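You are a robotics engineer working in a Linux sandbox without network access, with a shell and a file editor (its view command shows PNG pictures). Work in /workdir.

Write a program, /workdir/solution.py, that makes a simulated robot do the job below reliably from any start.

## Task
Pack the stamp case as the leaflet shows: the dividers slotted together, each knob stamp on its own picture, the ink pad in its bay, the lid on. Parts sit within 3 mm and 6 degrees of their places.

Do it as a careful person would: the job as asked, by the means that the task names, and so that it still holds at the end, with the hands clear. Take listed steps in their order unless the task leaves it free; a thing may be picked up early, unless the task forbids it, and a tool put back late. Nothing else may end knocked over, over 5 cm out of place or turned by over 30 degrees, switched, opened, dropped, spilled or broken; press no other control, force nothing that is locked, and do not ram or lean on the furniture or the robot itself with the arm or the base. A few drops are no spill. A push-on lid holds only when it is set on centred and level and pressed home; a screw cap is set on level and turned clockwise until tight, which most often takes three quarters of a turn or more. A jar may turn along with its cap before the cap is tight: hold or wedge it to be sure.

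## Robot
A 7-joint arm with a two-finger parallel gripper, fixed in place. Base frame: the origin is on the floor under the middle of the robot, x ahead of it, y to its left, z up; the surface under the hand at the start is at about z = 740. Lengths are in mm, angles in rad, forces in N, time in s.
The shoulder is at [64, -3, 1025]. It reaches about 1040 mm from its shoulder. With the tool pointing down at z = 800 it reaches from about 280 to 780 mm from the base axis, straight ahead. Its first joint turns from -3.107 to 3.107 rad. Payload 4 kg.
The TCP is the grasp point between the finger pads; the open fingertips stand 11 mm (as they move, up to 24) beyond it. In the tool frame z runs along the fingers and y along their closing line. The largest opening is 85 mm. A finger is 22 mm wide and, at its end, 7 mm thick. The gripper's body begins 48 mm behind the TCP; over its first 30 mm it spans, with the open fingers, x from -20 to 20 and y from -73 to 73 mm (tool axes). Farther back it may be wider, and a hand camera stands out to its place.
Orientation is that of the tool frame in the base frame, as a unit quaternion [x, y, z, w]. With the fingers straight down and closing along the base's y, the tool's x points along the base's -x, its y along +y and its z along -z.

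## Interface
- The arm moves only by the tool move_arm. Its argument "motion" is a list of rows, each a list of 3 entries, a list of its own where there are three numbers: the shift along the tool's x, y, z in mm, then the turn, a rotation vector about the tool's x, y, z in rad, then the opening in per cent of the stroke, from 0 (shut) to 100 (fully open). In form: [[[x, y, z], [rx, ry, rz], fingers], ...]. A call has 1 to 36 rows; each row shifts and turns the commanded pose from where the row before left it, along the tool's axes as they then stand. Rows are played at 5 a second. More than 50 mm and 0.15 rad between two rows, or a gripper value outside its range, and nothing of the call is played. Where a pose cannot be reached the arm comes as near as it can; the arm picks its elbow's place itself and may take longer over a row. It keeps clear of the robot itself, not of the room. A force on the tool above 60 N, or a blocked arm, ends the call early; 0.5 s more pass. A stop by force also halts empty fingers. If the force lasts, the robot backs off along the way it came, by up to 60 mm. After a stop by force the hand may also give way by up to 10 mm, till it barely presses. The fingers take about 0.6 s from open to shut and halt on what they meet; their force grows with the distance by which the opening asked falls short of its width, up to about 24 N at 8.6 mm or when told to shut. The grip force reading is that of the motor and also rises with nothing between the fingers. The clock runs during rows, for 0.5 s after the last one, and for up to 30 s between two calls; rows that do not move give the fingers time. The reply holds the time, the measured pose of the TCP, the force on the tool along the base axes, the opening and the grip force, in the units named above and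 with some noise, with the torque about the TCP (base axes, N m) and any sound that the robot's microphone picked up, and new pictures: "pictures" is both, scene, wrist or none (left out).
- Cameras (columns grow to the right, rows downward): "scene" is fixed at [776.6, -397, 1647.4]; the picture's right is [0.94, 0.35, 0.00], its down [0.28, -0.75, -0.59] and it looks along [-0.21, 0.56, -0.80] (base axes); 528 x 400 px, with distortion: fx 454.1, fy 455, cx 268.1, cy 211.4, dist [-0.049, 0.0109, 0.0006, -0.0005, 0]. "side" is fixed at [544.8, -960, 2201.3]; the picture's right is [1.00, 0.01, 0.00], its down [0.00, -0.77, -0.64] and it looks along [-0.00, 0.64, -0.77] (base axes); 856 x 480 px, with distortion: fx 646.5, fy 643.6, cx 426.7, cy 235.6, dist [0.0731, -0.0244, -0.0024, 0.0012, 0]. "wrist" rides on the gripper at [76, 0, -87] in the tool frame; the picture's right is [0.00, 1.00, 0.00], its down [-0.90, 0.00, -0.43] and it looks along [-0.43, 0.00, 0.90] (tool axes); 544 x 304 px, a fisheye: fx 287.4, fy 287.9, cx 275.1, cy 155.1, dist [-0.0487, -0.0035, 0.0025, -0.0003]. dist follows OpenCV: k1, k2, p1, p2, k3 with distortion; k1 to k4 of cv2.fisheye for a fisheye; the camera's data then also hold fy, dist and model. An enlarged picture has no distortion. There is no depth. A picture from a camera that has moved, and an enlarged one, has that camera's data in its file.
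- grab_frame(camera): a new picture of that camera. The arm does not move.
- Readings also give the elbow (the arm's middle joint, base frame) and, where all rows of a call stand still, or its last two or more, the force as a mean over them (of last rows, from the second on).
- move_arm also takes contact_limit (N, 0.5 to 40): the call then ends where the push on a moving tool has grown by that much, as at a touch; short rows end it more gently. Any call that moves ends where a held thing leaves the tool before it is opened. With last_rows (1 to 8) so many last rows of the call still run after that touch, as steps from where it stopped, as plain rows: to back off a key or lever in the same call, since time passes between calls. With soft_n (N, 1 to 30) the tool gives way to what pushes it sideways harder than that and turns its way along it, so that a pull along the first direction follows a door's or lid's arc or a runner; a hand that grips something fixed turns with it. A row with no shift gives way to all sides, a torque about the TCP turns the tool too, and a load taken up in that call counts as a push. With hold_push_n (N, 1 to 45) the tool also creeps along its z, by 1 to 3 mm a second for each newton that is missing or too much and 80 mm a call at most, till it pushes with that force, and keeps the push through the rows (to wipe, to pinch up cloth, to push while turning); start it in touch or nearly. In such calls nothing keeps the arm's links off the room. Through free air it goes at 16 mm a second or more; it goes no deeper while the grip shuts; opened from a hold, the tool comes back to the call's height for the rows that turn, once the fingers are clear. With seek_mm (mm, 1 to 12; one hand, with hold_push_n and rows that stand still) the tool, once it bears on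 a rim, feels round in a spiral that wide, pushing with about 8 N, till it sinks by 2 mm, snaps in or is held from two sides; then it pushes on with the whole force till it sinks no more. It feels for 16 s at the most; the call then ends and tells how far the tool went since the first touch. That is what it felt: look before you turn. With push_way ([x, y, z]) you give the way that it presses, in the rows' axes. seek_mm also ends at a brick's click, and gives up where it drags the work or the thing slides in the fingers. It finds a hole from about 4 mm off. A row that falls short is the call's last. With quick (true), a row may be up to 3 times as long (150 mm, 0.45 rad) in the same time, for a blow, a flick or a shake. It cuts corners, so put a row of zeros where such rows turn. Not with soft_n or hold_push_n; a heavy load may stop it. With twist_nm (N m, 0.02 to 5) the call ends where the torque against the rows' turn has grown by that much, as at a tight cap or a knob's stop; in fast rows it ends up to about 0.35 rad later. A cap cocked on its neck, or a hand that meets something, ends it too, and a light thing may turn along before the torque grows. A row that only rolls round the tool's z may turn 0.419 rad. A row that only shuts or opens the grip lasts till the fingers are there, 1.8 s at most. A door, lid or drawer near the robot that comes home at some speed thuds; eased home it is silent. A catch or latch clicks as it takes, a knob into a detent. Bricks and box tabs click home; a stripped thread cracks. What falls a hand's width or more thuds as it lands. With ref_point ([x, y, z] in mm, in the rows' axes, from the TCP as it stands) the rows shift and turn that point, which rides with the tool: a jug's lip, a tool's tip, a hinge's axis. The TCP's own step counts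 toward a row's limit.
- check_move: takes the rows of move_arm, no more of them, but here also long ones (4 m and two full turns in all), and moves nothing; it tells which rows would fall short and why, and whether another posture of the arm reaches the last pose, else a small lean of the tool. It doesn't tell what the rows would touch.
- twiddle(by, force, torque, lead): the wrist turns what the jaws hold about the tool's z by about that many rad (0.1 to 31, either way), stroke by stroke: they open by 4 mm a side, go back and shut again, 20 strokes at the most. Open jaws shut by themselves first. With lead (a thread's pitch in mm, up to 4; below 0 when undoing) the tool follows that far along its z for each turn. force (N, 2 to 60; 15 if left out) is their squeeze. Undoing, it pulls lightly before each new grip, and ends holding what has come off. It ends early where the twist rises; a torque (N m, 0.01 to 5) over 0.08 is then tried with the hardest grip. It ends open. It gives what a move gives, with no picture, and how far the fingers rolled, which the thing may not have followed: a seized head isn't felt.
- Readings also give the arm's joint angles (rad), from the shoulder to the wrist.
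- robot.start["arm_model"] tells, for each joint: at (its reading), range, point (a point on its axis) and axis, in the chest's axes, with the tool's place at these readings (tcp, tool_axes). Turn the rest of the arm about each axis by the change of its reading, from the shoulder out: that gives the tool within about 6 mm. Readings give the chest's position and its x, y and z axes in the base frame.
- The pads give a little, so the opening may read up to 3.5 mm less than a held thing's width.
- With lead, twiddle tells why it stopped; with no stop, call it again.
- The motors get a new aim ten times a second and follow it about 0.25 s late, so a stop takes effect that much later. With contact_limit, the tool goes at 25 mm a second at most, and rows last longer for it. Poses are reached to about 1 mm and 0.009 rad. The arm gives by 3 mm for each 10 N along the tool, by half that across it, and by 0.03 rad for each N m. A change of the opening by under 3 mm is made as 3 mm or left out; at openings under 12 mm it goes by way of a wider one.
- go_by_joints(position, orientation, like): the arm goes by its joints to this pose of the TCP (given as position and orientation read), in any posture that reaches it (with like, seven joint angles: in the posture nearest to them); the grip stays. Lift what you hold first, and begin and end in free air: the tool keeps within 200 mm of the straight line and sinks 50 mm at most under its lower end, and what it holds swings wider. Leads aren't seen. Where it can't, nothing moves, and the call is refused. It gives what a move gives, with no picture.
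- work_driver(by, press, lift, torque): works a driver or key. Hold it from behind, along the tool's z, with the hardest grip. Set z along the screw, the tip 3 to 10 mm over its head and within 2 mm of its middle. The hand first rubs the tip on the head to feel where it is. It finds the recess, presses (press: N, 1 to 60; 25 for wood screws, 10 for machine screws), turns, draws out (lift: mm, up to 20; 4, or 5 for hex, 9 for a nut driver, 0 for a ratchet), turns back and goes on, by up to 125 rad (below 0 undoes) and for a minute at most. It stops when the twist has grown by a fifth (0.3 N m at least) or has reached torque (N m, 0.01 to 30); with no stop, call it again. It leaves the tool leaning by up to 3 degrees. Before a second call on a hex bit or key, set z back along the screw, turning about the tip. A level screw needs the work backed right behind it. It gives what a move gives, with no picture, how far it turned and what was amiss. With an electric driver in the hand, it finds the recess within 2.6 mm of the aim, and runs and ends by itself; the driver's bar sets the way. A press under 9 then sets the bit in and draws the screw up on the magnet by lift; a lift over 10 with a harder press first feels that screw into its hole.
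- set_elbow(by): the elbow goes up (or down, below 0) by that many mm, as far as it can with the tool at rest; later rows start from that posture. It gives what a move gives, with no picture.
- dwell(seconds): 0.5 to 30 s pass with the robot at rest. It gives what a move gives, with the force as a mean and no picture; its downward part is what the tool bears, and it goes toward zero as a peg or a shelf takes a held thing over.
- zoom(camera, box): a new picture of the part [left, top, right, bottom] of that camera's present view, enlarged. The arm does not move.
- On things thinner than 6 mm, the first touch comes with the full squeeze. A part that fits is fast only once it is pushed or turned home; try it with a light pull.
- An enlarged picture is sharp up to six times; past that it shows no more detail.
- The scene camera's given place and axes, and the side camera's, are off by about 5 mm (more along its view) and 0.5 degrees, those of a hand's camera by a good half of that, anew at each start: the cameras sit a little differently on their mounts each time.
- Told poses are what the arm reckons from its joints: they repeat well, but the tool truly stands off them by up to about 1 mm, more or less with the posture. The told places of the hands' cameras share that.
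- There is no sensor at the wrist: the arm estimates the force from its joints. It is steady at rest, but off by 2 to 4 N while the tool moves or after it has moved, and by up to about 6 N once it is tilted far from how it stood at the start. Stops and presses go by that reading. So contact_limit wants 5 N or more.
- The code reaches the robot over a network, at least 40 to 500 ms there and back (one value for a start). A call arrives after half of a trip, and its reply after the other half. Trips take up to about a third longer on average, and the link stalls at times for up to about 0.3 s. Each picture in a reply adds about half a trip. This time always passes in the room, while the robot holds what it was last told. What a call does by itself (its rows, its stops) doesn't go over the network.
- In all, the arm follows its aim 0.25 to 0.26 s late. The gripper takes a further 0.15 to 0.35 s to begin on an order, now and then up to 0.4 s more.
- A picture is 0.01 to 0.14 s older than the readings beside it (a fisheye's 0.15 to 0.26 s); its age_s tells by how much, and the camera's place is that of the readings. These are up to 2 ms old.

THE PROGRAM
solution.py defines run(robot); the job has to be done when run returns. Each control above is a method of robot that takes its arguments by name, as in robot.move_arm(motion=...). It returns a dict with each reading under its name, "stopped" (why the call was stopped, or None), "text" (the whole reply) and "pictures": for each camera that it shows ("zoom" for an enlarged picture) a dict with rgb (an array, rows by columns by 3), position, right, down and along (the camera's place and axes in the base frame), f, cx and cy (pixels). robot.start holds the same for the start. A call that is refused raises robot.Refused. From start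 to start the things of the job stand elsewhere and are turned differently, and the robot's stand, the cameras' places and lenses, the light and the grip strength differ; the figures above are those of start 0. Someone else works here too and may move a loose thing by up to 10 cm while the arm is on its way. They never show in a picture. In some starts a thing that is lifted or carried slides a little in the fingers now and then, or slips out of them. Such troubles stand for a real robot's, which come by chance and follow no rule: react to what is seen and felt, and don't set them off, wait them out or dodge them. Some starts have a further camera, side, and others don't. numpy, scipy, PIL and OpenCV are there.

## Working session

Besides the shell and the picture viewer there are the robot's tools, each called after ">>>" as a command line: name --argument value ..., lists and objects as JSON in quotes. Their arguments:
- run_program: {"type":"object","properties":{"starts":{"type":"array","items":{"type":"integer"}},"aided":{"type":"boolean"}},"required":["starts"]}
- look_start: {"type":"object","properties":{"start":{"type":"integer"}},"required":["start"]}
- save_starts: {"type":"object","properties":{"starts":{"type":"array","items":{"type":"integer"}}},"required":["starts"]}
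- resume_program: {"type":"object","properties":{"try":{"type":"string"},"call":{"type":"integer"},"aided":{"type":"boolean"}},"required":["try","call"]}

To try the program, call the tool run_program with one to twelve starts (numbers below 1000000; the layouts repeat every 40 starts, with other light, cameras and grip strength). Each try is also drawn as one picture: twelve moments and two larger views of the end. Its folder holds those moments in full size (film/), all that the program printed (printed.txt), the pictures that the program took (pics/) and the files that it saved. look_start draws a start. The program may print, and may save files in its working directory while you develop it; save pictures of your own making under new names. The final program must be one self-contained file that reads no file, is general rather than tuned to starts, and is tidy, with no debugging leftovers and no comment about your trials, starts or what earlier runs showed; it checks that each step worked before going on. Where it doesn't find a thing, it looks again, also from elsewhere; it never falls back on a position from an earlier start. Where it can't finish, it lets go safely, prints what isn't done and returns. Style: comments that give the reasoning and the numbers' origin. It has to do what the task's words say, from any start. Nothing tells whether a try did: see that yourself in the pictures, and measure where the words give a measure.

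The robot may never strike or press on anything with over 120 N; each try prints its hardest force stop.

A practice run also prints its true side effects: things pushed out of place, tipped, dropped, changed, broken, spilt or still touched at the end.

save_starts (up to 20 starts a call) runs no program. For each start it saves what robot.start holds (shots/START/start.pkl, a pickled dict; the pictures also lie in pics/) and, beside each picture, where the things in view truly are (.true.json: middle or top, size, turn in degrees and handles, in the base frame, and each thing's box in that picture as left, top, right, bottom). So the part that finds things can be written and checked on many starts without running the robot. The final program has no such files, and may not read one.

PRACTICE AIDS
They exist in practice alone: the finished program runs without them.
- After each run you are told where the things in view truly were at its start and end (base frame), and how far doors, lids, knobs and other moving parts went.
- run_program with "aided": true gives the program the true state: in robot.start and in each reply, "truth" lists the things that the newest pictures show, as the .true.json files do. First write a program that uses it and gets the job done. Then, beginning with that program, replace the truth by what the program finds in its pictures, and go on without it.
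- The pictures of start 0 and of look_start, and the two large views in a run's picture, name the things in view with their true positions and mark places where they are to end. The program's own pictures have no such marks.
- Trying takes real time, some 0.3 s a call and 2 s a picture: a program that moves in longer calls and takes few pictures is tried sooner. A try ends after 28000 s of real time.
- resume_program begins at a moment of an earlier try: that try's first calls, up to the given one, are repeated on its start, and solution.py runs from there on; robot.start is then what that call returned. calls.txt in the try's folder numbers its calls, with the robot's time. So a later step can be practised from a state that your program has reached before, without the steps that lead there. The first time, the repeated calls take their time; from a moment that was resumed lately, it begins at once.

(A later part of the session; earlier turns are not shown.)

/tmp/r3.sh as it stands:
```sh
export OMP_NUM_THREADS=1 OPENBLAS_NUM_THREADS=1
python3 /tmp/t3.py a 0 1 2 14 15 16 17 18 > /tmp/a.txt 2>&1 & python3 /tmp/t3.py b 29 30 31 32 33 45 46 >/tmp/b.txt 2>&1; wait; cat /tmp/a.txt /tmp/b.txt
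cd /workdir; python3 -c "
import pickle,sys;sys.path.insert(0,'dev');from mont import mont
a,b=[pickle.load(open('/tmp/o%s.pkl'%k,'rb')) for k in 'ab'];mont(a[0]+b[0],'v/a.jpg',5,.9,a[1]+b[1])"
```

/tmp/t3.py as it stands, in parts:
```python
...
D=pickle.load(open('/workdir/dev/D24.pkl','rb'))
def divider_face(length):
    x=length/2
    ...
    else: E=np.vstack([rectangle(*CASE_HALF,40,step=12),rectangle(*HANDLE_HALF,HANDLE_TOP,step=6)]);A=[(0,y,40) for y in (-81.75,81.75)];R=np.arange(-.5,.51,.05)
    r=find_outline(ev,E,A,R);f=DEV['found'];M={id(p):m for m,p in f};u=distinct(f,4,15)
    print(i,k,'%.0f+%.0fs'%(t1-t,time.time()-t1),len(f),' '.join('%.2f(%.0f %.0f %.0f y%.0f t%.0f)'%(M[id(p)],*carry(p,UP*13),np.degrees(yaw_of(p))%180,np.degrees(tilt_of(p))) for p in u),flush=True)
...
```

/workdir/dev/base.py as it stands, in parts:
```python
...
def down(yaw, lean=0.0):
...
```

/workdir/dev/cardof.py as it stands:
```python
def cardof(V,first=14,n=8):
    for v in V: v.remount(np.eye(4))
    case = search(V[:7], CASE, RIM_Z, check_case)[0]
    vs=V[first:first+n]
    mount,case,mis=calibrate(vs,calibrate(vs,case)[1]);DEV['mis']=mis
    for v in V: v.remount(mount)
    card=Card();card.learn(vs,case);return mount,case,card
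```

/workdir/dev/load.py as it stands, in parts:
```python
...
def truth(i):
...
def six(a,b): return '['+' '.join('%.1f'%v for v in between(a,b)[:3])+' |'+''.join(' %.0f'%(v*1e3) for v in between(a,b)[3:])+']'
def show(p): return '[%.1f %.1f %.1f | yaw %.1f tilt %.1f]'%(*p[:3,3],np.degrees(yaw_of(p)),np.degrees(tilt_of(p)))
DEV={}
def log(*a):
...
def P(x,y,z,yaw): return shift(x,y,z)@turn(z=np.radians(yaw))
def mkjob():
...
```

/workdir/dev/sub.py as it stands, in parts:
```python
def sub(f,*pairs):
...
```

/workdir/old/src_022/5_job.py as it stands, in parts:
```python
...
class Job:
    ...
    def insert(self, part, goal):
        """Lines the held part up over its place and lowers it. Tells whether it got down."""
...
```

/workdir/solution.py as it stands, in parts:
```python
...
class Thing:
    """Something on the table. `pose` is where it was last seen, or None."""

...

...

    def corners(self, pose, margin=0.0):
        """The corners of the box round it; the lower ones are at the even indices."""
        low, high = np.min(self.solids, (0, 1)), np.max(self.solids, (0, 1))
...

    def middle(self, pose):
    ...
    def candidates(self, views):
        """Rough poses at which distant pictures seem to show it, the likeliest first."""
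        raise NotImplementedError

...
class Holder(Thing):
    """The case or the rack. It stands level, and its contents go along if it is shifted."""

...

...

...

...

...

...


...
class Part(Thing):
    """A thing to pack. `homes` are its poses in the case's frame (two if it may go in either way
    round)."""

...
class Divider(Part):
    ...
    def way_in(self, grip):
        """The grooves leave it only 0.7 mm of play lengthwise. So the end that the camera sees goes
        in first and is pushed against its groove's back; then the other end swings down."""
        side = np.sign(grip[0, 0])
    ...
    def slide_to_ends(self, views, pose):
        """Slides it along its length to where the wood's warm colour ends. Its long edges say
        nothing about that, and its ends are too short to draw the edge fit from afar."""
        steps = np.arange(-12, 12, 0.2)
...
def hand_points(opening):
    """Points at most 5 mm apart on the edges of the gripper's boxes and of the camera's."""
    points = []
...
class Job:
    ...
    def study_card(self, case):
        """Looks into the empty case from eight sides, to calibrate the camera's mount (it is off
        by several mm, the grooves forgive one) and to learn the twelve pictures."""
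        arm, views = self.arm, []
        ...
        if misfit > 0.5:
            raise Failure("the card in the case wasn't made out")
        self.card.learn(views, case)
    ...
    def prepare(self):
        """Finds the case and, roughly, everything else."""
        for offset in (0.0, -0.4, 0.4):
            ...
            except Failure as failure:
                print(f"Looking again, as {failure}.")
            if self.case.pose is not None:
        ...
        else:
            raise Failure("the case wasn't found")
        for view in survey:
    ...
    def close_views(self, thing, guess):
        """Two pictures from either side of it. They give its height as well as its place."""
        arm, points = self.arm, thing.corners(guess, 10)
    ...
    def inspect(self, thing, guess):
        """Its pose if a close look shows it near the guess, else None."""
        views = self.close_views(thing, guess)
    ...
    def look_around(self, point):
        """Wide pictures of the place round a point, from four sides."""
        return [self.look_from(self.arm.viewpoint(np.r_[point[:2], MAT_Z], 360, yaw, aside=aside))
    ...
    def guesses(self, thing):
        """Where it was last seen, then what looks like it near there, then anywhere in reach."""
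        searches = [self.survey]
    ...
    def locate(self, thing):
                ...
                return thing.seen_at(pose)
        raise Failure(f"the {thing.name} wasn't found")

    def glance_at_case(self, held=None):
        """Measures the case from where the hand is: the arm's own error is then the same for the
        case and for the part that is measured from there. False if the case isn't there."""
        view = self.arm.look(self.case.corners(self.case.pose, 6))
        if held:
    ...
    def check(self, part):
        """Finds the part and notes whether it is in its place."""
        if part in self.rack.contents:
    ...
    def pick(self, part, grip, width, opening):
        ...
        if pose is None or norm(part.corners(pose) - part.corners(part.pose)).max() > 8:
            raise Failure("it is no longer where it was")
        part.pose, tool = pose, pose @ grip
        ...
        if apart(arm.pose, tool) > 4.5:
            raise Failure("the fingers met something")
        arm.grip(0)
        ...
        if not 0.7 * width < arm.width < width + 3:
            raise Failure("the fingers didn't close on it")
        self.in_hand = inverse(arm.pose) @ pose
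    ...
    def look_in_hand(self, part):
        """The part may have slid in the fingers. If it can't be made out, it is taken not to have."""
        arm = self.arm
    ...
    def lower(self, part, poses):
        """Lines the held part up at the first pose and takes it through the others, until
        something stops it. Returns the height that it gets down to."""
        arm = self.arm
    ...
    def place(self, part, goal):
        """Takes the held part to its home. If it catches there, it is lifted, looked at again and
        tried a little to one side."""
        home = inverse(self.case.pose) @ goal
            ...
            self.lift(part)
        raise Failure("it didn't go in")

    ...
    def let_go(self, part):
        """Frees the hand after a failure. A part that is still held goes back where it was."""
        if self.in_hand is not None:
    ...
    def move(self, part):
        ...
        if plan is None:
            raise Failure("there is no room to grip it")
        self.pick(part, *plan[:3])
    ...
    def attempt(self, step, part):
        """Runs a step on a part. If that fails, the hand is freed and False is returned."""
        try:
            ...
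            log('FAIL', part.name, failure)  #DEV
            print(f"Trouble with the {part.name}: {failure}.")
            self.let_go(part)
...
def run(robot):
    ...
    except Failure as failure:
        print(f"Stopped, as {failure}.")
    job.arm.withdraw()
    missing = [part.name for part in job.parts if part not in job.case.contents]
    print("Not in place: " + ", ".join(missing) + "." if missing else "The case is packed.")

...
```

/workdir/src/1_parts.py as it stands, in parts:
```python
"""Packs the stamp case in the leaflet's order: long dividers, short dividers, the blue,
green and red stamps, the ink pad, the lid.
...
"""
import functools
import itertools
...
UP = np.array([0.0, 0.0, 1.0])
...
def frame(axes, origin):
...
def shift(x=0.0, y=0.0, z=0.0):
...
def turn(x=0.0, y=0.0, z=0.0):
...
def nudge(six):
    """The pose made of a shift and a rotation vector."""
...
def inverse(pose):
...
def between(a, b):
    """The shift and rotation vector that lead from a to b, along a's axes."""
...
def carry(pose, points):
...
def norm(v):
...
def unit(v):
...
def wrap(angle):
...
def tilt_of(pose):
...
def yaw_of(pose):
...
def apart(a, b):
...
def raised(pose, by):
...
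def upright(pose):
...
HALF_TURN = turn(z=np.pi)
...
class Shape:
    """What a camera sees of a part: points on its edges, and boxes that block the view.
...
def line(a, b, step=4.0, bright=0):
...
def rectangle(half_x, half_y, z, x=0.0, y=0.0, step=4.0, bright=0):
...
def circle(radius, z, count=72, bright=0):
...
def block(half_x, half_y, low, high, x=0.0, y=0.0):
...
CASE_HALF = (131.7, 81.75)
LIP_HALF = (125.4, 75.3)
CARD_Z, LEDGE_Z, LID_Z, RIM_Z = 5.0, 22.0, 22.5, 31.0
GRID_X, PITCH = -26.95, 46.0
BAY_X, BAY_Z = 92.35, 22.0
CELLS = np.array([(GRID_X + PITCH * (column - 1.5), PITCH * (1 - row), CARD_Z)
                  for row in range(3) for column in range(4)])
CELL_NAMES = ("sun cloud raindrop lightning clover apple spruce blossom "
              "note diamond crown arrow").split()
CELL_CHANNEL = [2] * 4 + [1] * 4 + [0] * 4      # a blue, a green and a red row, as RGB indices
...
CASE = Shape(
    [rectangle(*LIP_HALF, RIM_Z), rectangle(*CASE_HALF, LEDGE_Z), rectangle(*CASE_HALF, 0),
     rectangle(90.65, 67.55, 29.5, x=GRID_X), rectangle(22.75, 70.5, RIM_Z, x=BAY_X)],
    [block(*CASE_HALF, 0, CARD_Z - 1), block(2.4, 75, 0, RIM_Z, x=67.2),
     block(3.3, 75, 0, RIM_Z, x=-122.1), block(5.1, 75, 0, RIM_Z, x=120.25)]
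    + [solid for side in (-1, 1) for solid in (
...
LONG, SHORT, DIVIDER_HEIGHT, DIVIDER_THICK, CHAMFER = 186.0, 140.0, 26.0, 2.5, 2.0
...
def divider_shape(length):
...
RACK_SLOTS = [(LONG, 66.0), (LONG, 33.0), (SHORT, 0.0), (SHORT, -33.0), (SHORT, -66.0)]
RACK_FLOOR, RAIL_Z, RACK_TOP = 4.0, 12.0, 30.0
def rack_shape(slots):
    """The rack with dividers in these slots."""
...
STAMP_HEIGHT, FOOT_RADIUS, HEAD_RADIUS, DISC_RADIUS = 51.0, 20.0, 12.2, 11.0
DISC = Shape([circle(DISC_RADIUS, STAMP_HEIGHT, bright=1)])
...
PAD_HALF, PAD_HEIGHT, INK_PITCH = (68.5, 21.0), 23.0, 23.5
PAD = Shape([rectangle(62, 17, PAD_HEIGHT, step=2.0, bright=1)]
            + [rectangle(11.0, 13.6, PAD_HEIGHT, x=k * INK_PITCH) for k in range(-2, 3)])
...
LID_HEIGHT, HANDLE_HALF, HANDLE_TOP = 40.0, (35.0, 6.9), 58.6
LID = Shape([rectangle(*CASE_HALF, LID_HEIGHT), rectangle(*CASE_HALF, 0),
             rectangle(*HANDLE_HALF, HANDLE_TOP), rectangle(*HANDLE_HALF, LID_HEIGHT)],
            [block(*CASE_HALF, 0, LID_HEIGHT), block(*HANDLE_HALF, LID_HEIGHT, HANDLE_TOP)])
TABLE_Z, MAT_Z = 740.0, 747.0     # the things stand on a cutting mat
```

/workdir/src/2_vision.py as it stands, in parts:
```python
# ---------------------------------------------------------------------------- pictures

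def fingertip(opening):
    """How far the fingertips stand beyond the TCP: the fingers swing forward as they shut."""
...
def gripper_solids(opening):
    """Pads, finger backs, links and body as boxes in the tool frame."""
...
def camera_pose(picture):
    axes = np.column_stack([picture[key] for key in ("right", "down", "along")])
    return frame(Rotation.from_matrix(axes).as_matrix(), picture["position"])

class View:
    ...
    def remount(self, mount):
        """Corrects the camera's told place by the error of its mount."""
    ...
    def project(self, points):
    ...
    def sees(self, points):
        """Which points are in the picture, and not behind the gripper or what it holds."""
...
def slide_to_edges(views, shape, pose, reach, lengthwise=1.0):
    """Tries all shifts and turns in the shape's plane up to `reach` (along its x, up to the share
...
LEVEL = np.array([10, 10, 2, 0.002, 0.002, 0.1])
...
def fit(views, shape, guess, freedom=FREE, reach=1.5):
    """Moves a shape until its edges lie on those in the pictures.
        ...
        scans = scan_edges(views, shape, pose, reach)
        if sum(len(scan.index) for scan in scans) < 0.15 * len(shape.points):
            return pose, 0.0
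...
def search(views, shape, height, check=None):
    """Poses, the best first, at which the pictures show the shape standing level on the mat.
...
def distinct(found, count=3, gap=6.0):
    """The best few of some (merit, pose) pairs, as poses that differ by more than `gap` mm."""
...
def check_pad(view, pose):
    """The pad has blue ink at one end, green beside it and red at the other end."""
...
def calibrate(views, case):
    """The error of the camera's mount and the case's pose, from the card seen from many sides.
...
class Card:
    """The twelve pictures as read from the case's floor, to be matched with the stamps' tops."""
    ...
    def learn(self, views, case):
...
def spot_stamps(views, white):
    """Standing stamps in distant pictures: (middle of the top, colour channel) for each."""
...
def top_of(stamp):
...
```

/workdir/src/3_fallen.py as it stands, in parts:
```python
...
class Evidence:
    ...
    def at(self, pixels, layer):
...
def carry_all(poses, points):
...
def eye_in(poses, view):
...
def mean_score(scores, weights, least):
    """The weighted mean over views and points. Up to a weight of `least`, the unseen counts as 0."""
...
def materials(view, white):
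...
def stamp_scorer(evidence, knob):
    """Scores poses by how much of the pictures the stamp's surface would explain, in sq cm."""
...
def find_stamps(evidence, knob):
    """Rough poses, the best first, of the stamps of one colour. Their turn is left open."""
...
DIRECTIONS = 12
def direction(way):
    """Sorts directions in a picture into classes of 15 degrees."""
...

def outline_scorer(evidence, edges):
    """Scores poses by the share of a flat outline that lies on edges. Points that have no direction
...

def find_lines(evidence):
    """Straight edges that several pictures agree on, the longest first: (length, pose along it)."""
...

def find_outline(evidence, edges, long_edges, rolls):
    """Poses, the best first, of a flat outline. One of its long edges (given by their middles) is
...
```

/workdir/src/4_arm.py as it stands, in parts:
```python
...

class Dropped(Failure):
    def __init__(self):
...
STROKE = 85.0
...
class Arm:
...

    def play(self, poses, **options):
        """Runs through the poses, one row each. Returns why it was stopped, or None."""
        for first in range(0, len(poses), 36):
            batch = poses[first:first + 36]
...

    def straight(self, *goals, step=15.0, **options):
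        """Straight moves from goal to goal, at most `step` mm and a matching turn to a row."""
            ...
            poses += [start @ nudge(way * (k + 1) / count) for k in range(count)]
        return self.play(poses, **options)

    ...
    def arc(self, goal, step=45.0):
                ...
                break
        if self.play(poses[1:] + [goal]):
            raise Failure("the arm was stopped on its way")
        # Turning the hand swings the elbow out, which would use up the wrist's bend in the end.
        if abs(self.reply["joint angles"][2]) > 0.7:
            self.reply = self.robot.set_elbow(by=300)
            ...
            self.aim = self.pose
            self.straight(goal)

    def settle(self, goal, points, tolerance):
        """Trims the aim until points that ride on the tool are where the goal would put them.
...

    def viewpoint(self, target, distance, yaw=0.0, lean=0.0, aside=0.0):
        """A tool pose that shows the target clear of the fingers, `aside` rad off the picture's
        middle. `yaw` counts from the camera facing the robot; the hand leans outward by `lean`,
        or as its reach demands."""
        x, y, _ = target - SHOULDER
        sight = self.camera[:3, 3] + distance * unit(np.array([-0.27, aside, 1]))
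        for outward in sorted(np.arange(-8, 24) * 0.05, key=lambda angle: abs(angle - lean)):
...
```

View /workdir/v/a.jpg

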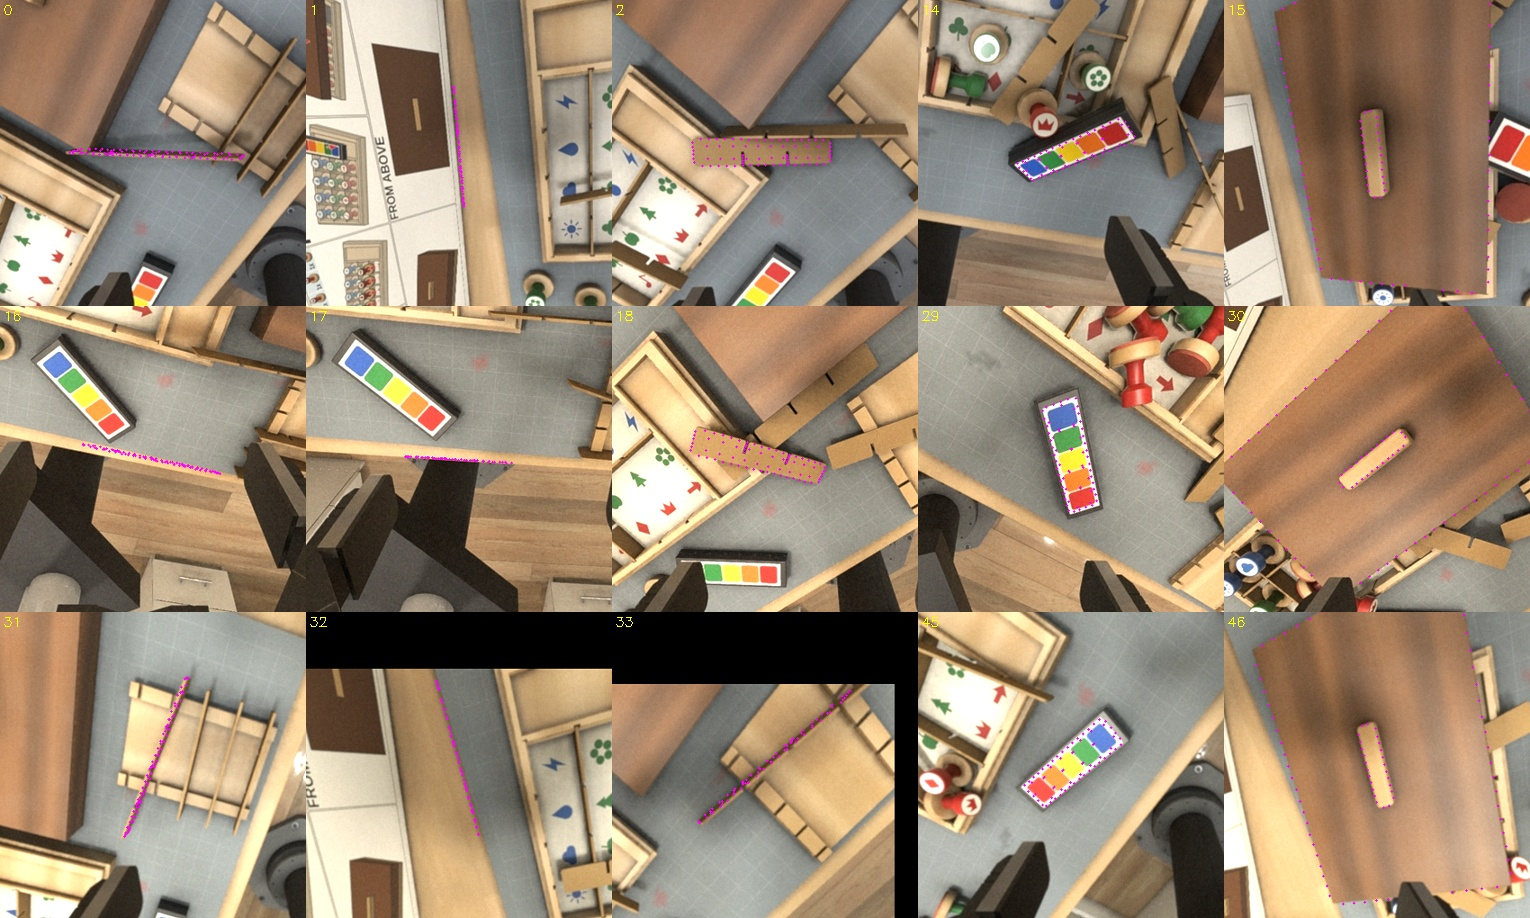

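```bash
cd /workdir && python3 - <<'E'
s=open('src/3_fallen.py').read()
a=s.index('def outline_scorer');b=s.index('def find_lines')
s=s[:a]+'''class Face:
    """A flat face of a part, with long edges along x, to be found among a picture's edges.

    `groups` are (edge points, weight) pairs. Points that have no direction should look like wood,
    and those of negative weight shouldn't be on an edge. `long_edges` holds the (y, z) of two
    edges, and `rolls` the angles by which the part may be turned about them.
    """

    def __init__(self, groups, long_edges, rolls):
        self.edges = np.vstack([edges for edges, _ in groups])
        self.weights = np.concatenate([np.full(len(edges), weight) for edges, weight in groups])
        self.long_edges, self.rolls = long_edges, rolls
        self.normal = unit(np.cross([1, 0, 0], [0, *np.subtract(*long_edges)]))

    def score(self, evidence, poses):
        here, ahead = (carry_all(poses, self.edges[:, :3] + k * self.edges[:, 3:6]) for k in (0, 1))
        shares, trust = [], []
        for item in evidence:
            pixels = item.view.project(here)
            match = item.at(pixels, np.where(self.edges[:, 3:6].any(1),
                                             direction(item.view.project(ahead) - pixels), DIRECTIONS))
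            seen = np.isfinite(match) @ np.maximum(self.weights, 0)
            shares.append(np.nan_to_num(match) @ self.weights / (seen + 1e-6))
            # Seen edge on, the face would fit any one line.
            facing = np.abs(unit(eye_in(poses, item.view))[:, 0] @ self.normal)
            trust.append(np.isfinite(match).mean(1) * np.minimum(facing / 0.2, 1))
        sunk = np.maximum(TABLE_Z - 2 - here[..., 2].min(1), 0)
        return (mean_score(np.array(shares)[..., None], np.array(trust)[..., None],
                           min(0.6 * len(evidence), 2)) - 0.05 * sunk + 0.02 * poses[:, 2, 2])

    def climb(self, evidence, poses):
        return climb(functools.partial(self.score, evidence), poses, self.edges[:, :3].mean(0),
                     [4, 2, 2, self.rolls[1] - self.rolls[0], 0.03, 0.03], keep=2)

    def find(self, evidence):
        """Its poses, the best first. A long edge is laid on each straight edge in sight, and the
        face is rolled about that and slid along it."""
        span, found = np.ptp(self.edges[:, 0]), []
        for length, pose in [line for line in find_lines(evidence) if line[0] < 1.2 * span][:60]:
            seeing = [item for item in evidence if item.view.sees(pose[None, :3, 3])[0]]
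            room = max(span - 0.8 * length, 8) / 2
            if len(seeing) > 1:
                found.append(self.climb(seeing, [
                    pose @ shift(x) @ turn(x=roll) @ shift(0, -y, -z) for roll in self.rolls
                    for x in np.arange(-room, room, 6) for y, z in self.long_edges]))
        DEV['found'] = found  #DEV
        return distinct([(merit, pose) for merit, pose in found if merit > 0.55], 4, 15)


def divider_face(length):
    x, top = length / 2, DIVIDER_HEIGHT
    slots, mouth = ((-PITCH, 0, PITCH), top) if length == LONG else ((-PITCH / 2, PITCH / 2), 0)
    return Face([(line((-x, 0, z), (x, 0, z), 8), 1) for z in (0, top)]
                + [(line((end, 0, 0), (end, 0, top)), 1) for end in (-x, x)]
                + [(line((slot, 0, top / 2), (slot, 0, mouth), 3), 1) for slot in slots]
                + [(line((-x, 0, z), (x, 0, z), 14) * [1, 1, 1, 0, 0, 0, 0], 0.7) for z in (6, 20)]
                + [(line((side * (x + 4), 0, z), (side * (x + 20), 0, z)), -1)
                   for side in (-1, 1) for z in (0, top)],
                [(0, 0), (0, top)], np.arange(0, 2 * np.pi, 0.2))


PAD_FACE = Face([(PAD.edges[::4], 1)], [(-17, PAD_HEIGHT), (17, PAD_HEIGHT)], np.arange(-6, 7) * 0.15)
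LID_FACE = Face([(rectangle(*CASE_HALF, LID_HEIGHT, step=12), 1),
                 (rectangle(*HANDLE_HALF, HANDLE_TOP, step=6), 1)],
                [(side * CASE_HALF[1], LID_HEIGHT) for side in (-1, 1)], np.arange(-10, 11) * 0.05)


'''+s[b:s.index('def find_outline')]
a=s.index('class Face');b=s.index('def find_lines')
s=s[:a]+s[b:]+s[a:b]
open('src/3_fallen.py','w').write(s)
s=open('/tmp/t3.py').read()
s=s[:s.index('def divider_face')]+s[s.index('ims=[]'):]
s=s[:s.index('    if k<5')]+'    F=divider_face(j.parts[k].length) if k<5 else PAD_FACE if k==17 else LID_FACE;E=F.edges[F.weights>0];r=F.find(ev);'+s[s.index("f=DEV['found']"):]
open('/tmp/t3.py','w').write(s)
E
bash /tmp/r3.sh
```

```text
0 1 1+9s 60 0.88(655 163 777 y80 t12) 0.72(497 125 770 y137 t14) 0.69(646 120 781 y79 t9) 0.69(650 135 787 y79 t18)
1 2 1+7s 60 0.97(541 384 787 y53 t3) 0.77(658 190 773 y88 t18) 0.70(662 285 765 y43 t28) 0.68(663 278 760 y47 t56)
2 3 1+7s 60 0.96(541 384 789 y54 t6) 0.89(645 216 770 y85 t100) 0.89(645 216 770 y85 t104) 0.79(627 318 766 y45 t24)
14 17 1+5s 60 1.02(546 270 785 y2 t21) 0.83(542 266 774 y176 t15) 0.83(652 153 763 y89 t72) 0.81(653 179 758 y89 t70)
15 18 1+8s 60 0.91(644 330 796 y133 t18) 0.69(757 547 728 y128 t5) 0.67(774 534 730 y129 t12) 0.66(751 545 778 y133 t22)
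16 1 1+9s 60 0.84(549 232 776 y133 t13) 0.77(549 232 776 y133 t168) 0.72(556 233 792 y130 t22) 0.71(398 386 775 y135 t5)
17 3 1+7s 60 0.92(532 132 767 y117 t9) 0.76(566 214 775 y134 t15) 0.74(516 361 782 y44 t18) 0.72(549 331 762 y44 t43)
18 4 1+7s 60 0.92(511 269 779 y73 t95) 0.79(508 364 767 y43 t24) 0.76(383 501 768 y39 t7) 0.70(410 373 761 y136 t9)
29 17 1+4s 60 1.02(352 303 758 y94 t0) 0.75(362 209 788 y124 t65) 0.70(349 211 777 y124 t53) 0.69(202 336 738 y134 t28)
30 18 1+8s 60 0.98(595 334 783 y132 t9) 0.72(714 547 794 y148 t30) 0.70(754 528 783 y141 t33) 0.65(761 517 784 y137 t31)
31 1 1+10s 60 0.88(718 -0 769 y125 t1) 0.82(718 0 772 y125 t178) 0.73(525 -9 761 y136 t2) 0.72(809 -134 751 y45 t20)
32 2 1+7s 60 0.92(548 312 779 y44 t84) 0.73(652 223 769 y45 t29) 0.71(741 326 771 y132 t6) 0.67(574 215 788 y130 t13)
33 4 1+7s 60 0.92(549 314 782 y44 t92) 0.80(707 22 786 y125 t159) 0.79(629 204 791 y57 t3) 0.74(520 357 759 y45 t176)
45 17 1+4s 60 1.02(518 152 760 y119 t0) 0.91(516 146 752 y124 t19) 0.75(396 158 748 y136 t58) 0.73(544 332 772 y11 t44)
46 18 1+7s 60 0.89(675 239 791 y134 t11) 0.68(588 139 819 y136 t24) 0.67(729 453 768 y137 t22) 0.67(717 434 803 y136 t19)
```

```bash
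cd /workdir && cat > src/5_kinds.py <<'E'
# ---------------------------------------------------------------------------- the things

class Thing:
    """Something on the table. `pose` is where it was last seen, or None."""

    distance = 260.0    # from where the camera sees all of it

    def __init__(self, name, shape, solids):
        self.name, self.shape, self.solids = name, shape, solids
        self.others = []        # everything else on the table
        self.pose = None
        self.rough = False      # after a fall its pose is good for gripping, but not for packing
        self.lost_at = None     # where the hand was when it slipped out

    def corners(self, pose, margin=0.0):
        """The corners of the box round it; the lower ones are at the even indices."""
        low, high = np.min(self.solids, (0, 1)), np.max(self.solids, (0, 1))
        return carry(pose, list(itertools.product(*zip(low - margin, high + margin))))

    def lowest(self, pose):
        return self.corners(pose)[:, 2].min()

    def gap(self, a, b):
        """How far its corners go between two poses."""
        return norm(self.corners(a) - self.corners(b)).max()

    def neighbours(self):
        return [other for other in self.others if other.pose is not None]

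    def blocked(self, points):
        """Which of the points lie inside other things."""
        inside = np.zeros(len(points), bool)
        for other in self.neighbours():
            if norm(other.pose[:3, 3] - points[0]) < 320:
                local = carry(inverse(other.pose), points)
                for low, high in other.solids:
                    inside |= ((local > low) & (local < high)).all(1)
        return inside

    def new_edges(self, views):
        return [new_edges(view, [(other.shape, other.pose) for other in self.neighbours()])
                for view in views]

    def candidates(self, views):
        """Rough poses at which distant pictures seem to show it, the likeliest first."""
        raise NotImplementedError

    def refit(self, views, guess):
        """Its pose in close pictures if that is within some 10 mm of the guess, else None."""
        starts = [guess] + [slide_to_edges(views, self.shape, guess, reach) for reach in (5, 12)]
        fits = [fit(views, self.shape, fit(views, self.shape, start, reach=3)[0]) for start in starts]
        # Of two fits that are about as good, the one nearer to the guess is the likelier.
        pose, share = max(fits, key=lambda result: result[1] - 0.01 * apart(result[0], guess))
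        log('      refit', self.name, share, show(pose), six(guess, pose), [round(float(f[1]), 2) for f in fits])  #DEV
        return pose if share > 0.55 else None

    def seen_at(self, pose):
        self.pose, self.lost_at = pose, None


class Holder(Thing):
    """The case or the rack. It stands level, and its contents go along if it is shifted."""

    distance = 300.0

    def __init__(self, name, shape):
        super().__init__(name, shape, shape.solids)
        self.contents = []

    def seen_at(self, pose):
        for part in self.contents:
            part.pose = pose @ inverse(self.pose) @ part.pose
        self.pose = pose

    def give_up(self, part):
        self.contents = [other for other in self.contents if other is not part]


class Case(Holder):
    def __init__(self):
        super().__init__("case", CASE)

    def candidates(self, views):
        return search(views, CASE, RIM_Z, check_case)

    def refit(self, views, guess):
        shape = Shape([self.shape.edges], self.solids + [
            np.sort(carry(inverse(self.pose) @ part.pose, solid), 0)
            for part in self.contents for solid in part.solids])
        pose, share = fit(views, shape, slide_to_edges(views, shape, guess, 6), LEVEL)
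        log('      refit', self.name, share, six(guess, pose))  #DEV
        return upright(pose) if share > 0.55 else None


class Rack(Holder):
    def __init__(self):
        super().__init__("rack", rack_shape([]))
        self.stocked = False    # until the contents are listed, all five dividers are in it

    def filled_shape(self):
        places = [between(self.pose, divider.pose)[1] for divider in self.contents]
        return rack_shape([(length, y) for length, y in RACK_SLOTS
                           if not self.stocked or any(abs(y - place) < 5 for place in places)])

    def candidates(self, views):
        shape = self.filled_shape()
        return search(views, shape, shape.points[:, 2].max())

    def refit(self, views, guess):
        # From afar it looks much the same when it is turned round, or shifted by a slot.
        shape = self.filled_shape()
        guess = slide_to_edges(views, shape, guess, 6)
        pose, share = max((fit(views, shape, guess @ shift(y=y) @ way_round, LEVEL)
                           for y in (0, -33, 33) for way_round in (np.eye(4), HALF_TURN)),
                          key=lambda result: result[1] + 0.06 * (self.gap(result[0], guess) < 15))
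        log('      refit', self.name, share, six(guess, pose))  #DEV
        return upright(pose) if share > 0.55 else None


class Part(Thing):
    """A thing to pack. `homes` are its poses in the case's frame (two if it may go in either way
    round)."""

    play = 2.5          # how far from its home it may be seen, to be sure of the task's 3 mm
    aim = 0.7           # how closely it is lined up: about half of what its place takes in

    def __init__(self, name, shape, solids, homes):
        super().__init__(name, shape, solids)
        self.homes = homes
        self.origin = None      # where it stood before it was first lifted

    def is_at(self, place):
        off = between(place, self.pose)
        rise = (self.corners(self.pose) - self.corners(place))[:, 2]
        return norm(off[:2]) < self.play and abs(off[5]) < 0.07 and rise.max() < Part.play

    def pinches(self):
        """The ways to hold it for packing: (tool axes at the fingertips in its frame, width)."""
        raise NotImplementedError

    def all_pinches(self):
        """Those, and others that do for moving it about."""
        return self.pinches()

    def rests(self, grip, standing):
        """The attitudes in which it can be let go so that it ends standing, or else lying."""
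        return [np.eye(4), HALF_TURN] if standing else []

    def way_in(self, grip, tries):
        """The poses through which it goes to its home after so many failed tries, in the home's
        frame. The first is 5 mm over the case's rim; the last presses it down."""
        aside = (0, 0.6, -0.6)[tries % 3]
        return [shift(0, aside, RIM_Z + 5 - self.homes[0][2, 3]), shift(0, aside, -1.5)]


def from_above(x, z, yaw):
    return shift(x, 0, z) @ turn(z=yaw) @ FINGERS_DOWN


class Divider(Part):
    aim = 0.45
    play = 4.0      # its ends are hidden, and only in its grooves can it be at the right height
    UPSIDE_DOWN = shift(z=DIVIDER_HEIGHT) @ turn(x=np.pi)

    def __init__(self, length, home):
        super().__init__("long divider" if length == LONG else "short divider",
                         divider_shape(length),
                         [block(length / 2, DIVIDER_THICK / 2, 0, DIVIDER_HEIGHT)],
                         [home, home @ HALF_TURN])
        self.length, self.face = length, divider_face(length)
        self.slotted = False

    def pinches(self):
        # 70 mm from the end on the camera's side: that end stays in the picture, and the fingers
        # are between two slots. Their tips stay 12 mm over the floor.
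        return [(from_above(side * (self.length / 2 - 70), 12, yaw), DIVIDER_THICK)
                for side, yaw in ((1, 0), (-1, np.pi))]

    def face_pinches(self):
        return [(from_above(x, 12, yaw), DIVIDER_THICK)
                for x in np.linspace(-0.45, 0.45, 13) * self.length for yaw in (0, np.pi)]

    def edge_pinches(self, places=(0, -5, 5)):
        """Across its long edges, for when it lies flat; by default where it balances on a pad."""
        return [(shift(x, 0, DIVIDER_HEIGHT / 2) @ turn(x=side * np.pi / 2)
                 @ from_above(0, -3.5, yaw), DIVIDER_HEIGHT)
                for x in places for side in (-1, 1) for yaw in (0, np.pi)]

    def all_pinches(self):
        return (self.edge_pinches(np.linspace(-0.45, 0.45, 13) * self.length)
                + [(self.UPSIDE_DOWN @ pinch, width) for pinch, width in self.face_pinches()])

    def rests(self, grip, standing):
        return [turn(z=yaw) @ turn(x=side * roll) for yaw in (0, np.pi) for side in (-1, 1)
                for roll in (np.pi / 2, 2.6) if not standing]

    def way_in(self, grip, tries):
        """The grooves leave it only 0.7 mm of play lengthwise. So the end that the camera sees goes
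        in first and is pushed against its groove's back; then the other end swings down."""
        side, aside = np.sign(grip[0, 0]), (0, 0.6, -0.6)[tries % 3]
        end = shift(x=side * self.length / 2)
        return [end @ shift(side * push, aside, z) @ turn(y=side * rise / self.length) @ inverse(end)
                for push, z, rise in ((-1, 31, 11), (-1, 20, 11), (0.8, 20, 11), (1.2, 20, 0),
                                      (0.3, 17, 0), (0.3, -2.5, 0))]

    def candidates(self, views):
        self.rough = True
        return self.face.find(self.new_edges(views))

    def slide_to_ends(self, views, pose):
        """Slides it along its length to where the wood's warm colour ends. Its long edges say
        nothing about that, and its ends are too short to draw the edge fit from afar."""
        steps = np.arange(-12, 12, 0.2)
        merit = np.zeros(len(steps))
        for view, side in itertools.product(views, (-1, 1)):
            # Seen from beyond its end, the outline ends with the lower corner, else with the upper.
            beyond = side * carry(inverse(pose), view.eye)[0] > self.length / 2 + side * steps
            points = carry(pose, np.c_[side * self.length / 2 + steps, 0 * steps,
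                                       np.where(beyond, CHAMFER, DIVIDER_HEIGHT - 1)])
            colours = np.log(view.colours(points) + 10)
            fall = -side * ndimage.gaussian_filter1d(colours[:, 0] - colours[:, 2], 3, order=1)
            merit += np.maximum(fall, 0) * view.sees(points)
        log('      ends', steps[merit.argmax()], merit.max() * 100)  #DEV
        return pose @ shift(x=steps[merit.argmax()]) if merit.max() > 0.02 else pose

    def refit(self, views, guess):
        if self.rough:
            merit, pose = self.face.climb(self.new_edges(views), [guess, guess @ self.UPSIDE_DOWN])
            log('      rough', merit, show(pose), six(guess, pose))  #DEV
            return pose if merit > 0.7 else None
        held = apart(views[0].tool, guess) < 55
        pose = slide_to_edges(views, self.shape, guess, 1.5 if held else 5, lengthwise=0)
        pose, _ = fit(views, self.shape, pose, np.array([0.01, 3, 0.5, 0.002, 0.002, 0.05]))
        if not self.slotted:    # the grooves hide its ends
            pose = self.slide_to_ends(views, pose)
        level = fit(views, self.shape, pose, np.array([1, 3, 0.3, 0.002, 0.002, 0.05]), reach=1)
        free = fit(views, self.shape, pose, np.array([1, 3, 4, 0.02, 0.06, 0.05]))
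        log('      refit', level[1], show(level[0]), six(guess, level[0]), 'free', free[1], six(level[0], free[0]))  #DEV
        # Seen edge on, its height shows only in its apparent thickness, to about 1.5 mm.
        pose, share = free if self.gap(free[0], level[0]) > 2.5 else level
        return pose if share > 0.6 else None


class Stamp(Part):
    distance = 170.0
    # These pictures look the same in so many positions. The lightning only nearly does: which way
    # up it is gets decided at its first reading, when no finger shades it.
    SYMMETRY = {"sun": 8, "blossom": 5, "diamond": 2, "lightning": 2}

    def __init__(self, cell, card):
        super().__init__(CELL_NAMES[cell] + " stamp", DISC,
                         [block(FOOT_RADIUS, 13, 0, 14), block(13, FOOT_RADIUS, 0, 14),
                          block(HEAD_RADIUS, HEAD_RADIUS, 14, STAMP_HEIGHT)], [shift(*CELLS[cell])])
        self.cell, self.card = cell, card

    def lowest(self, pose):
        return carry(pose, np.vstack([circle(FOOT_RADIUS - 2, 0), circle(FOOT_RADIUS, 14),
                                      circle(HEAD_RADIUS, STAMP_HEIGHT)])[:, :3])[:, 2].min()

    def pinches(self):
        # The tips end just under the head: over the dividers, and with the disc in plain view.
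        return [(from_above(0, 34, yaw), 2 * HEAD_RADIUS) for yaw in np.radians(range(0, 360, 15))]

    def all_pinches(self):
        return self.pinches() + [(shift(z=15) @ turn(z=yaw), 2 * FOOT_RADIUS)
                                 for yaw in np.radians(range(0, 360, 15))]

    def rests(self, grip, standing):
        # Its wide foot rights it from 0.35 rad with ease, and that spares the hand as much lean.
        return [turn(z=yaw) @ turn(*side * tilt * grip[:3, 1])
                for yaw in np.radians(range(0, 360, 45)) for side in (-1, 1)
                for tilt in ((0, 0.35) if standing else (1.4, 1.75, 2.4))]

    def candidates(self, views):
        self.rough = True
        poses = find_stamps([materials(view, self.card.white) for view in views],
                            CELL_CHANNEL[self.cell])
        # This drops the other stamps of its colour, and the pad's inks.
        return [pose for pose in poses if not self.blocked(carry(pose, [HEAD]) - 8 * UP)[0]]

    def refit(self, views, guess):
        taken = []
        for view in views:      # the next picture is only taken if this one doesn't do
            taken.append(view)
            pose = read_stamps(view, self.card, (self.cell, guess)).get(self.cell)
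            if pose is not None and tilt_of(pose) < 0.6:
                folds = 1 if self.rough else self.SYMMETRY.get(CELL_NAMES[self.cell], 1)
                angle, self.rough = yaw_of(inverse(pose) @ guess), False
                return pose @ turn(z=angle - wrap(folds * angle) / folds)
        if not self.rough:
            return None
        score = stamp_scorer([materials(view, self.card.white) for view in taken],
                             CELL_CHANNEL[self.cell])
        merit, pose = climb(score, guess, HEAD / 2, STAMP_SPREAD)
        log('      rough', merit, show(pose), six(guess, pose))  #DEV
        # Its turn is open; with its y axis level, one of the pinches is level too.
        return (pose @ turn(z=np.arctan2(pose[2, 1], pose[2, 0]))
                if merit > 2.5 and tilt_of(pose) > 0.4 else None)


class Pad(Part):
    def __init__(self):
        super().__init__("ink pad", PAD, [block(*PAD_HALF, 0, PAD_HEIGHT)],
                         [shift(BAY_X, 0, BAY_Z) @ turn(z=np.pi / 2)])

    def pinches(self):
        # Its upper 14 mm stand out of the bay.
        return [(from_above(x, 12, yaw), 2 * PAD_HALF[1])
                for x in (0, -20, 20, -40, 40) for yaw in (0, np.pi)]

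    def candidates(self, views):
        if self.origin is None:     # untouched, so it stands level
            yield from search(views, PAD, PAD_HEIGHT, check_pad)
        for pose in PAD_FACE.find(self.new_edges(views)):
            points = carry(pose, PAD.points)
            pose = check_pad(views[np.argmax([view.sees(points).sum() for view in views])], pose)
            if pose is not None:
                yield pose


class Lid(Part):
    distance, aim = 330.0, 1.0
    play = 15.0     # it hides the case, and only over the lip can it be at the right height

    def __init__(self):
        super().__init__("lid", LID, LID.solids, [shift(z=LID_Z), shift(z=LID_Z) @ HALF_TURN])

    def pinches(self):
        # By the handle's sides, or by its ends if the hand has to lean that way to reach it.
        return [(from_above(0, LID_HEIGHT + 3, k * np.pi / 2), 2 * HANDLE_HALF[1 - k % 2])
                for k in range(4)]

    def way_in(self, grip, tries):
        """One corner goes down first, outside the lip, and is drawn against it: that lines up the
        opposite sides. Further tries draw it further, and the case slides along. The arm gives by
        some 0.5 mm for each newton, so the last pose presses it home with about 15 N."""
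        corner, draw = shift(*LIP_HALF), 1.0 + 2 * min(tries, 2)
        return [corner @ shift(-inward, -inward, z)
                @ turn(-rise / LIP_HALF[1] / 2, rise / LIP_HALF[0] / 2) @ inverse(corner)
                for inward, z, rise in ((-3, 13.5, 7.5), (-3, 3.5, 7.5), (draw, 3.5, 7.5),
                                        (draw, 3.5, 0), (draw - 1, 2, 0), (draw - 1, -9, 0))]

    def covers(self, part):
        return (np.abs(between(self.pose, part.pose)[:2]) < np.add(CASE_HALF, 25)).all()

    def candidates(self, views):
        if self.origin is None:     # untouched, so it stands level
            yield from search(views, LID, LID_HEIGHT, check_lid)
        yield from LID_FACE.find(self.new_edges(views))


E
cat > src/6_job.py <<'E'
# ---------------------------------------------------------------------------- grip planning

Plan = collections.namedtuple("Plan", "grip width opening goal")    # grip: tool in the part's frame


@functools.cache
def hand_points(opening):
    """Points at most 5 mm apart on the edges of the gripper's boxes and of the camera's."""
    points = []
    for low, high in gripper_solids(opening) + [block(22, 25, -125, -72, x=78)]:
        corners = np.array(list(itertools.product(*zip(low, high))))
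        points += [corners] + [line(a, b, 3.0)[:, :3] for a, b in itertools.combinations(corners, 2)
                               if np.sum(a != b) == 1]
    return np.vstack(points)


def can_reach(tool):
    """Whether the hand can come down to this pose. At over 57 degrees of lean the wrist would
    come as low as the things on the table."""
    return tool[2, 2] < -0.55 and in_reach(tool) and in_reach(raised(tool, 70))


def has_room(part, pose, grip, opening):
    """Whether the hand would keep off everything but the part. Its last 4 mm down are left to
    touch, as the fingertips have to reach what a flat part lies on."""
    tool = pose @ grip
    points = np.vstack([carry(way_back(tool, by) @ tool, hand_points(round(opening)))
                        for by in (4, 14)])
    return points[:, 2].min() > min(MAT_Z, part.lowest(pose)) - 1 and not part.blocked(points).any()


def plan_grip(part, pinches, goals):
    """The easiest Plan to take the part to one of `goals(grip)`, or None. The hand leans about
    its closing line, or comes in narrow, only if it has to."""
    options = []
    for (pinch, width), lean in itertools.product(pinches, np.arange(-25, 26) * 0.07):
        # Leaning lowers a corner of the 22 mm wide fingertips, and turns the pads off the spot.
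        grip = (pinch @ shift(5 * np.sin(lean), 0, -9 * abs(np.sin(lean))) @ turn(y=lean)
                @ shift(z=-fingertip(width)))
        if (part.pose @ grip)[2, 2] > -0.55:
            continue
        first = posture(part.pose @ grip)[2]
        for goal in goals(grip):
            tools = part.pose @ grip, goal @ grip
            last = posture(tools[1])[2]
            # A lean that brings the camera low hides the part. At roll 0 the camera juts outward,
            # toward the leaflet behind the work.
            cost = (sum(np.pi - tilt_of(tool) + 0.4 * max(0, -tool[2, 0]) for tool in tools)
                    + 0.02 * (first ** 2 + last ** 2 + (first - last) ** 2)
                    + 0.3 * max(0, np.cos(first)) + width / 100 + abs(pinch[0, 3]) / 100)
            options += [(cost + extra, Plan(grip, width, min(width + gap, STROKE), goal))
                        for gap, extra in ((14, 0), (7, 0.15))]
    usable = {}
    for _, plan in sorted(options, key=lambda option: option[0]):
        start = plan.grip.tobytes(), plan.opening
        if start not in usable:
            usable[start] = (can_reach(part.pose @ plan.grip)
                             and has_room(part, part.pose, plan.grip, plan.opening))
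        if (usable[start] and can_reach(plan.goal @ plan.grip)
                and has_room(part, plan.goal, plan.grip, plan.width + 5)):
            log('   grip', show(plan.grip), plan.width, plan.opening, [(round(180 - np.degrees(tilt_of(end @ plan.grip))), round(posture(end @ plan.grip)[2], 1).item()) for end in (part.pose, plan.goal)], len(options))  #DEV
            return plan
    return None


# ---------------------------------------------------------------------------- the job

class Job:
    def __init__(self, robot):
        self.arm = Arm(robot)
        # The scene camera is aimed at the work, so the search starts from its line of sight.
        scene = robot.start["pictures"]["scene"]
        x, y, _ = (scene["position"] - SHOULDER
                   + scene["along"] * (TABLE_Z - scene["position"][2]) / scene["along"][2])
        self.bearing, self.surveys = np.arctan2(y, x), 0
        self.card, self.case, self.rack = Card(), Case(), Rack()
        grid = shift(GRID_X, 0, CARD_Z)
        self.dividers = ([Divider(LONG, grid @ shift(y=y)) for y in (PITCH / 2, -PITCH / 2)]
                         + [Divider(SHORT, grid @ shift(x=x) @ turn(z=np.pi / 2))
                            for x in (-PITCH, 0, PITCH)])
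        self.stamps = [Stamp(cell, self.card) for cell in range(len(CELLS))]
        self.pad, self.lid = Pad(), Lid()
        self.parts = self.dividers + self.stamps + [self.pad, self.lid]
        things = self.parts + [self.case, self.rack]
        for thing in things:
            thing.others = [other for other in things if other is not thing]
        self.held, self.in_hand = None, None    # the part in the hand, and its pose in the tool frame

    # ---- getting to know the scene

    def look_past(self, points=None):
        """A picture in which what the held part hides counts as unseen."""
        view = self.arm.look(points)
        if self.held:
            view.screens.append((view.tool @ self.in_hand, self.held.solids))
        return view

    def look_from(self, tool, points=None):
        if not self.held:       # open fingers hide less
            self.arm.opening = STROKE
        self.arm.arc(tool)
        return self.look_past(points)

    def survey(self):
        """Pictures of everything in reach: an outer arc, then back along an inner one. Later
        surveys sweep wider, and each from other places."""
        steps = np.arange(-4, 5) + 0.4 * np.sin(self.surveys) if self.surveys else np.arange(-3, 4)
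        bearings, views = self.bearing + 0.27 * steps, []
        self.surveys += 1
        for radius, z, lean in ((590, 1060, 0.5), (470, 1000, 0.2)):
            for bearing in bearings[::-1] if to_polar(self.arm.aim)[0] > self.bearing else bearings:
                views.append(self.look_from(from_polar(bearing, radius, z, 0, 0, -lean)))
        return views

    def study_card(self, case):
        """Looks into the empty case from eight sides, to calibrate the camera's mount (it is off
        by several mm, the grooves forgive one) and to learn the twelve pictures."""
        arm, views = self.arm, []
        for yaw, distance, lean in ((0, 330, 0.1), (-1.2, 230, 0), (-2.3, 260, 0), (-0.6, 200, 0),
                                    (0, 220, 0.35), (0.6, 200, 0), (1.3, 300, 0.3), (2.3, 230, 0)):
            tool = arm.viewpoint(carry(case, (GRID_X, 0, CARD_Z)), distance, yaw, lean)
            views.append(self.look_from(tool, carry(case, rectangle(100, 75, 20, GRID_X)[:, :3])))
        mount, case, misfit = calibrate(views, calibrate(views, case)[1])
        log('cal', six(np.eye(4), mount), show(case), misfit, len(DEV['cal'][0]))  #DEV
        if misfit > 0.5:
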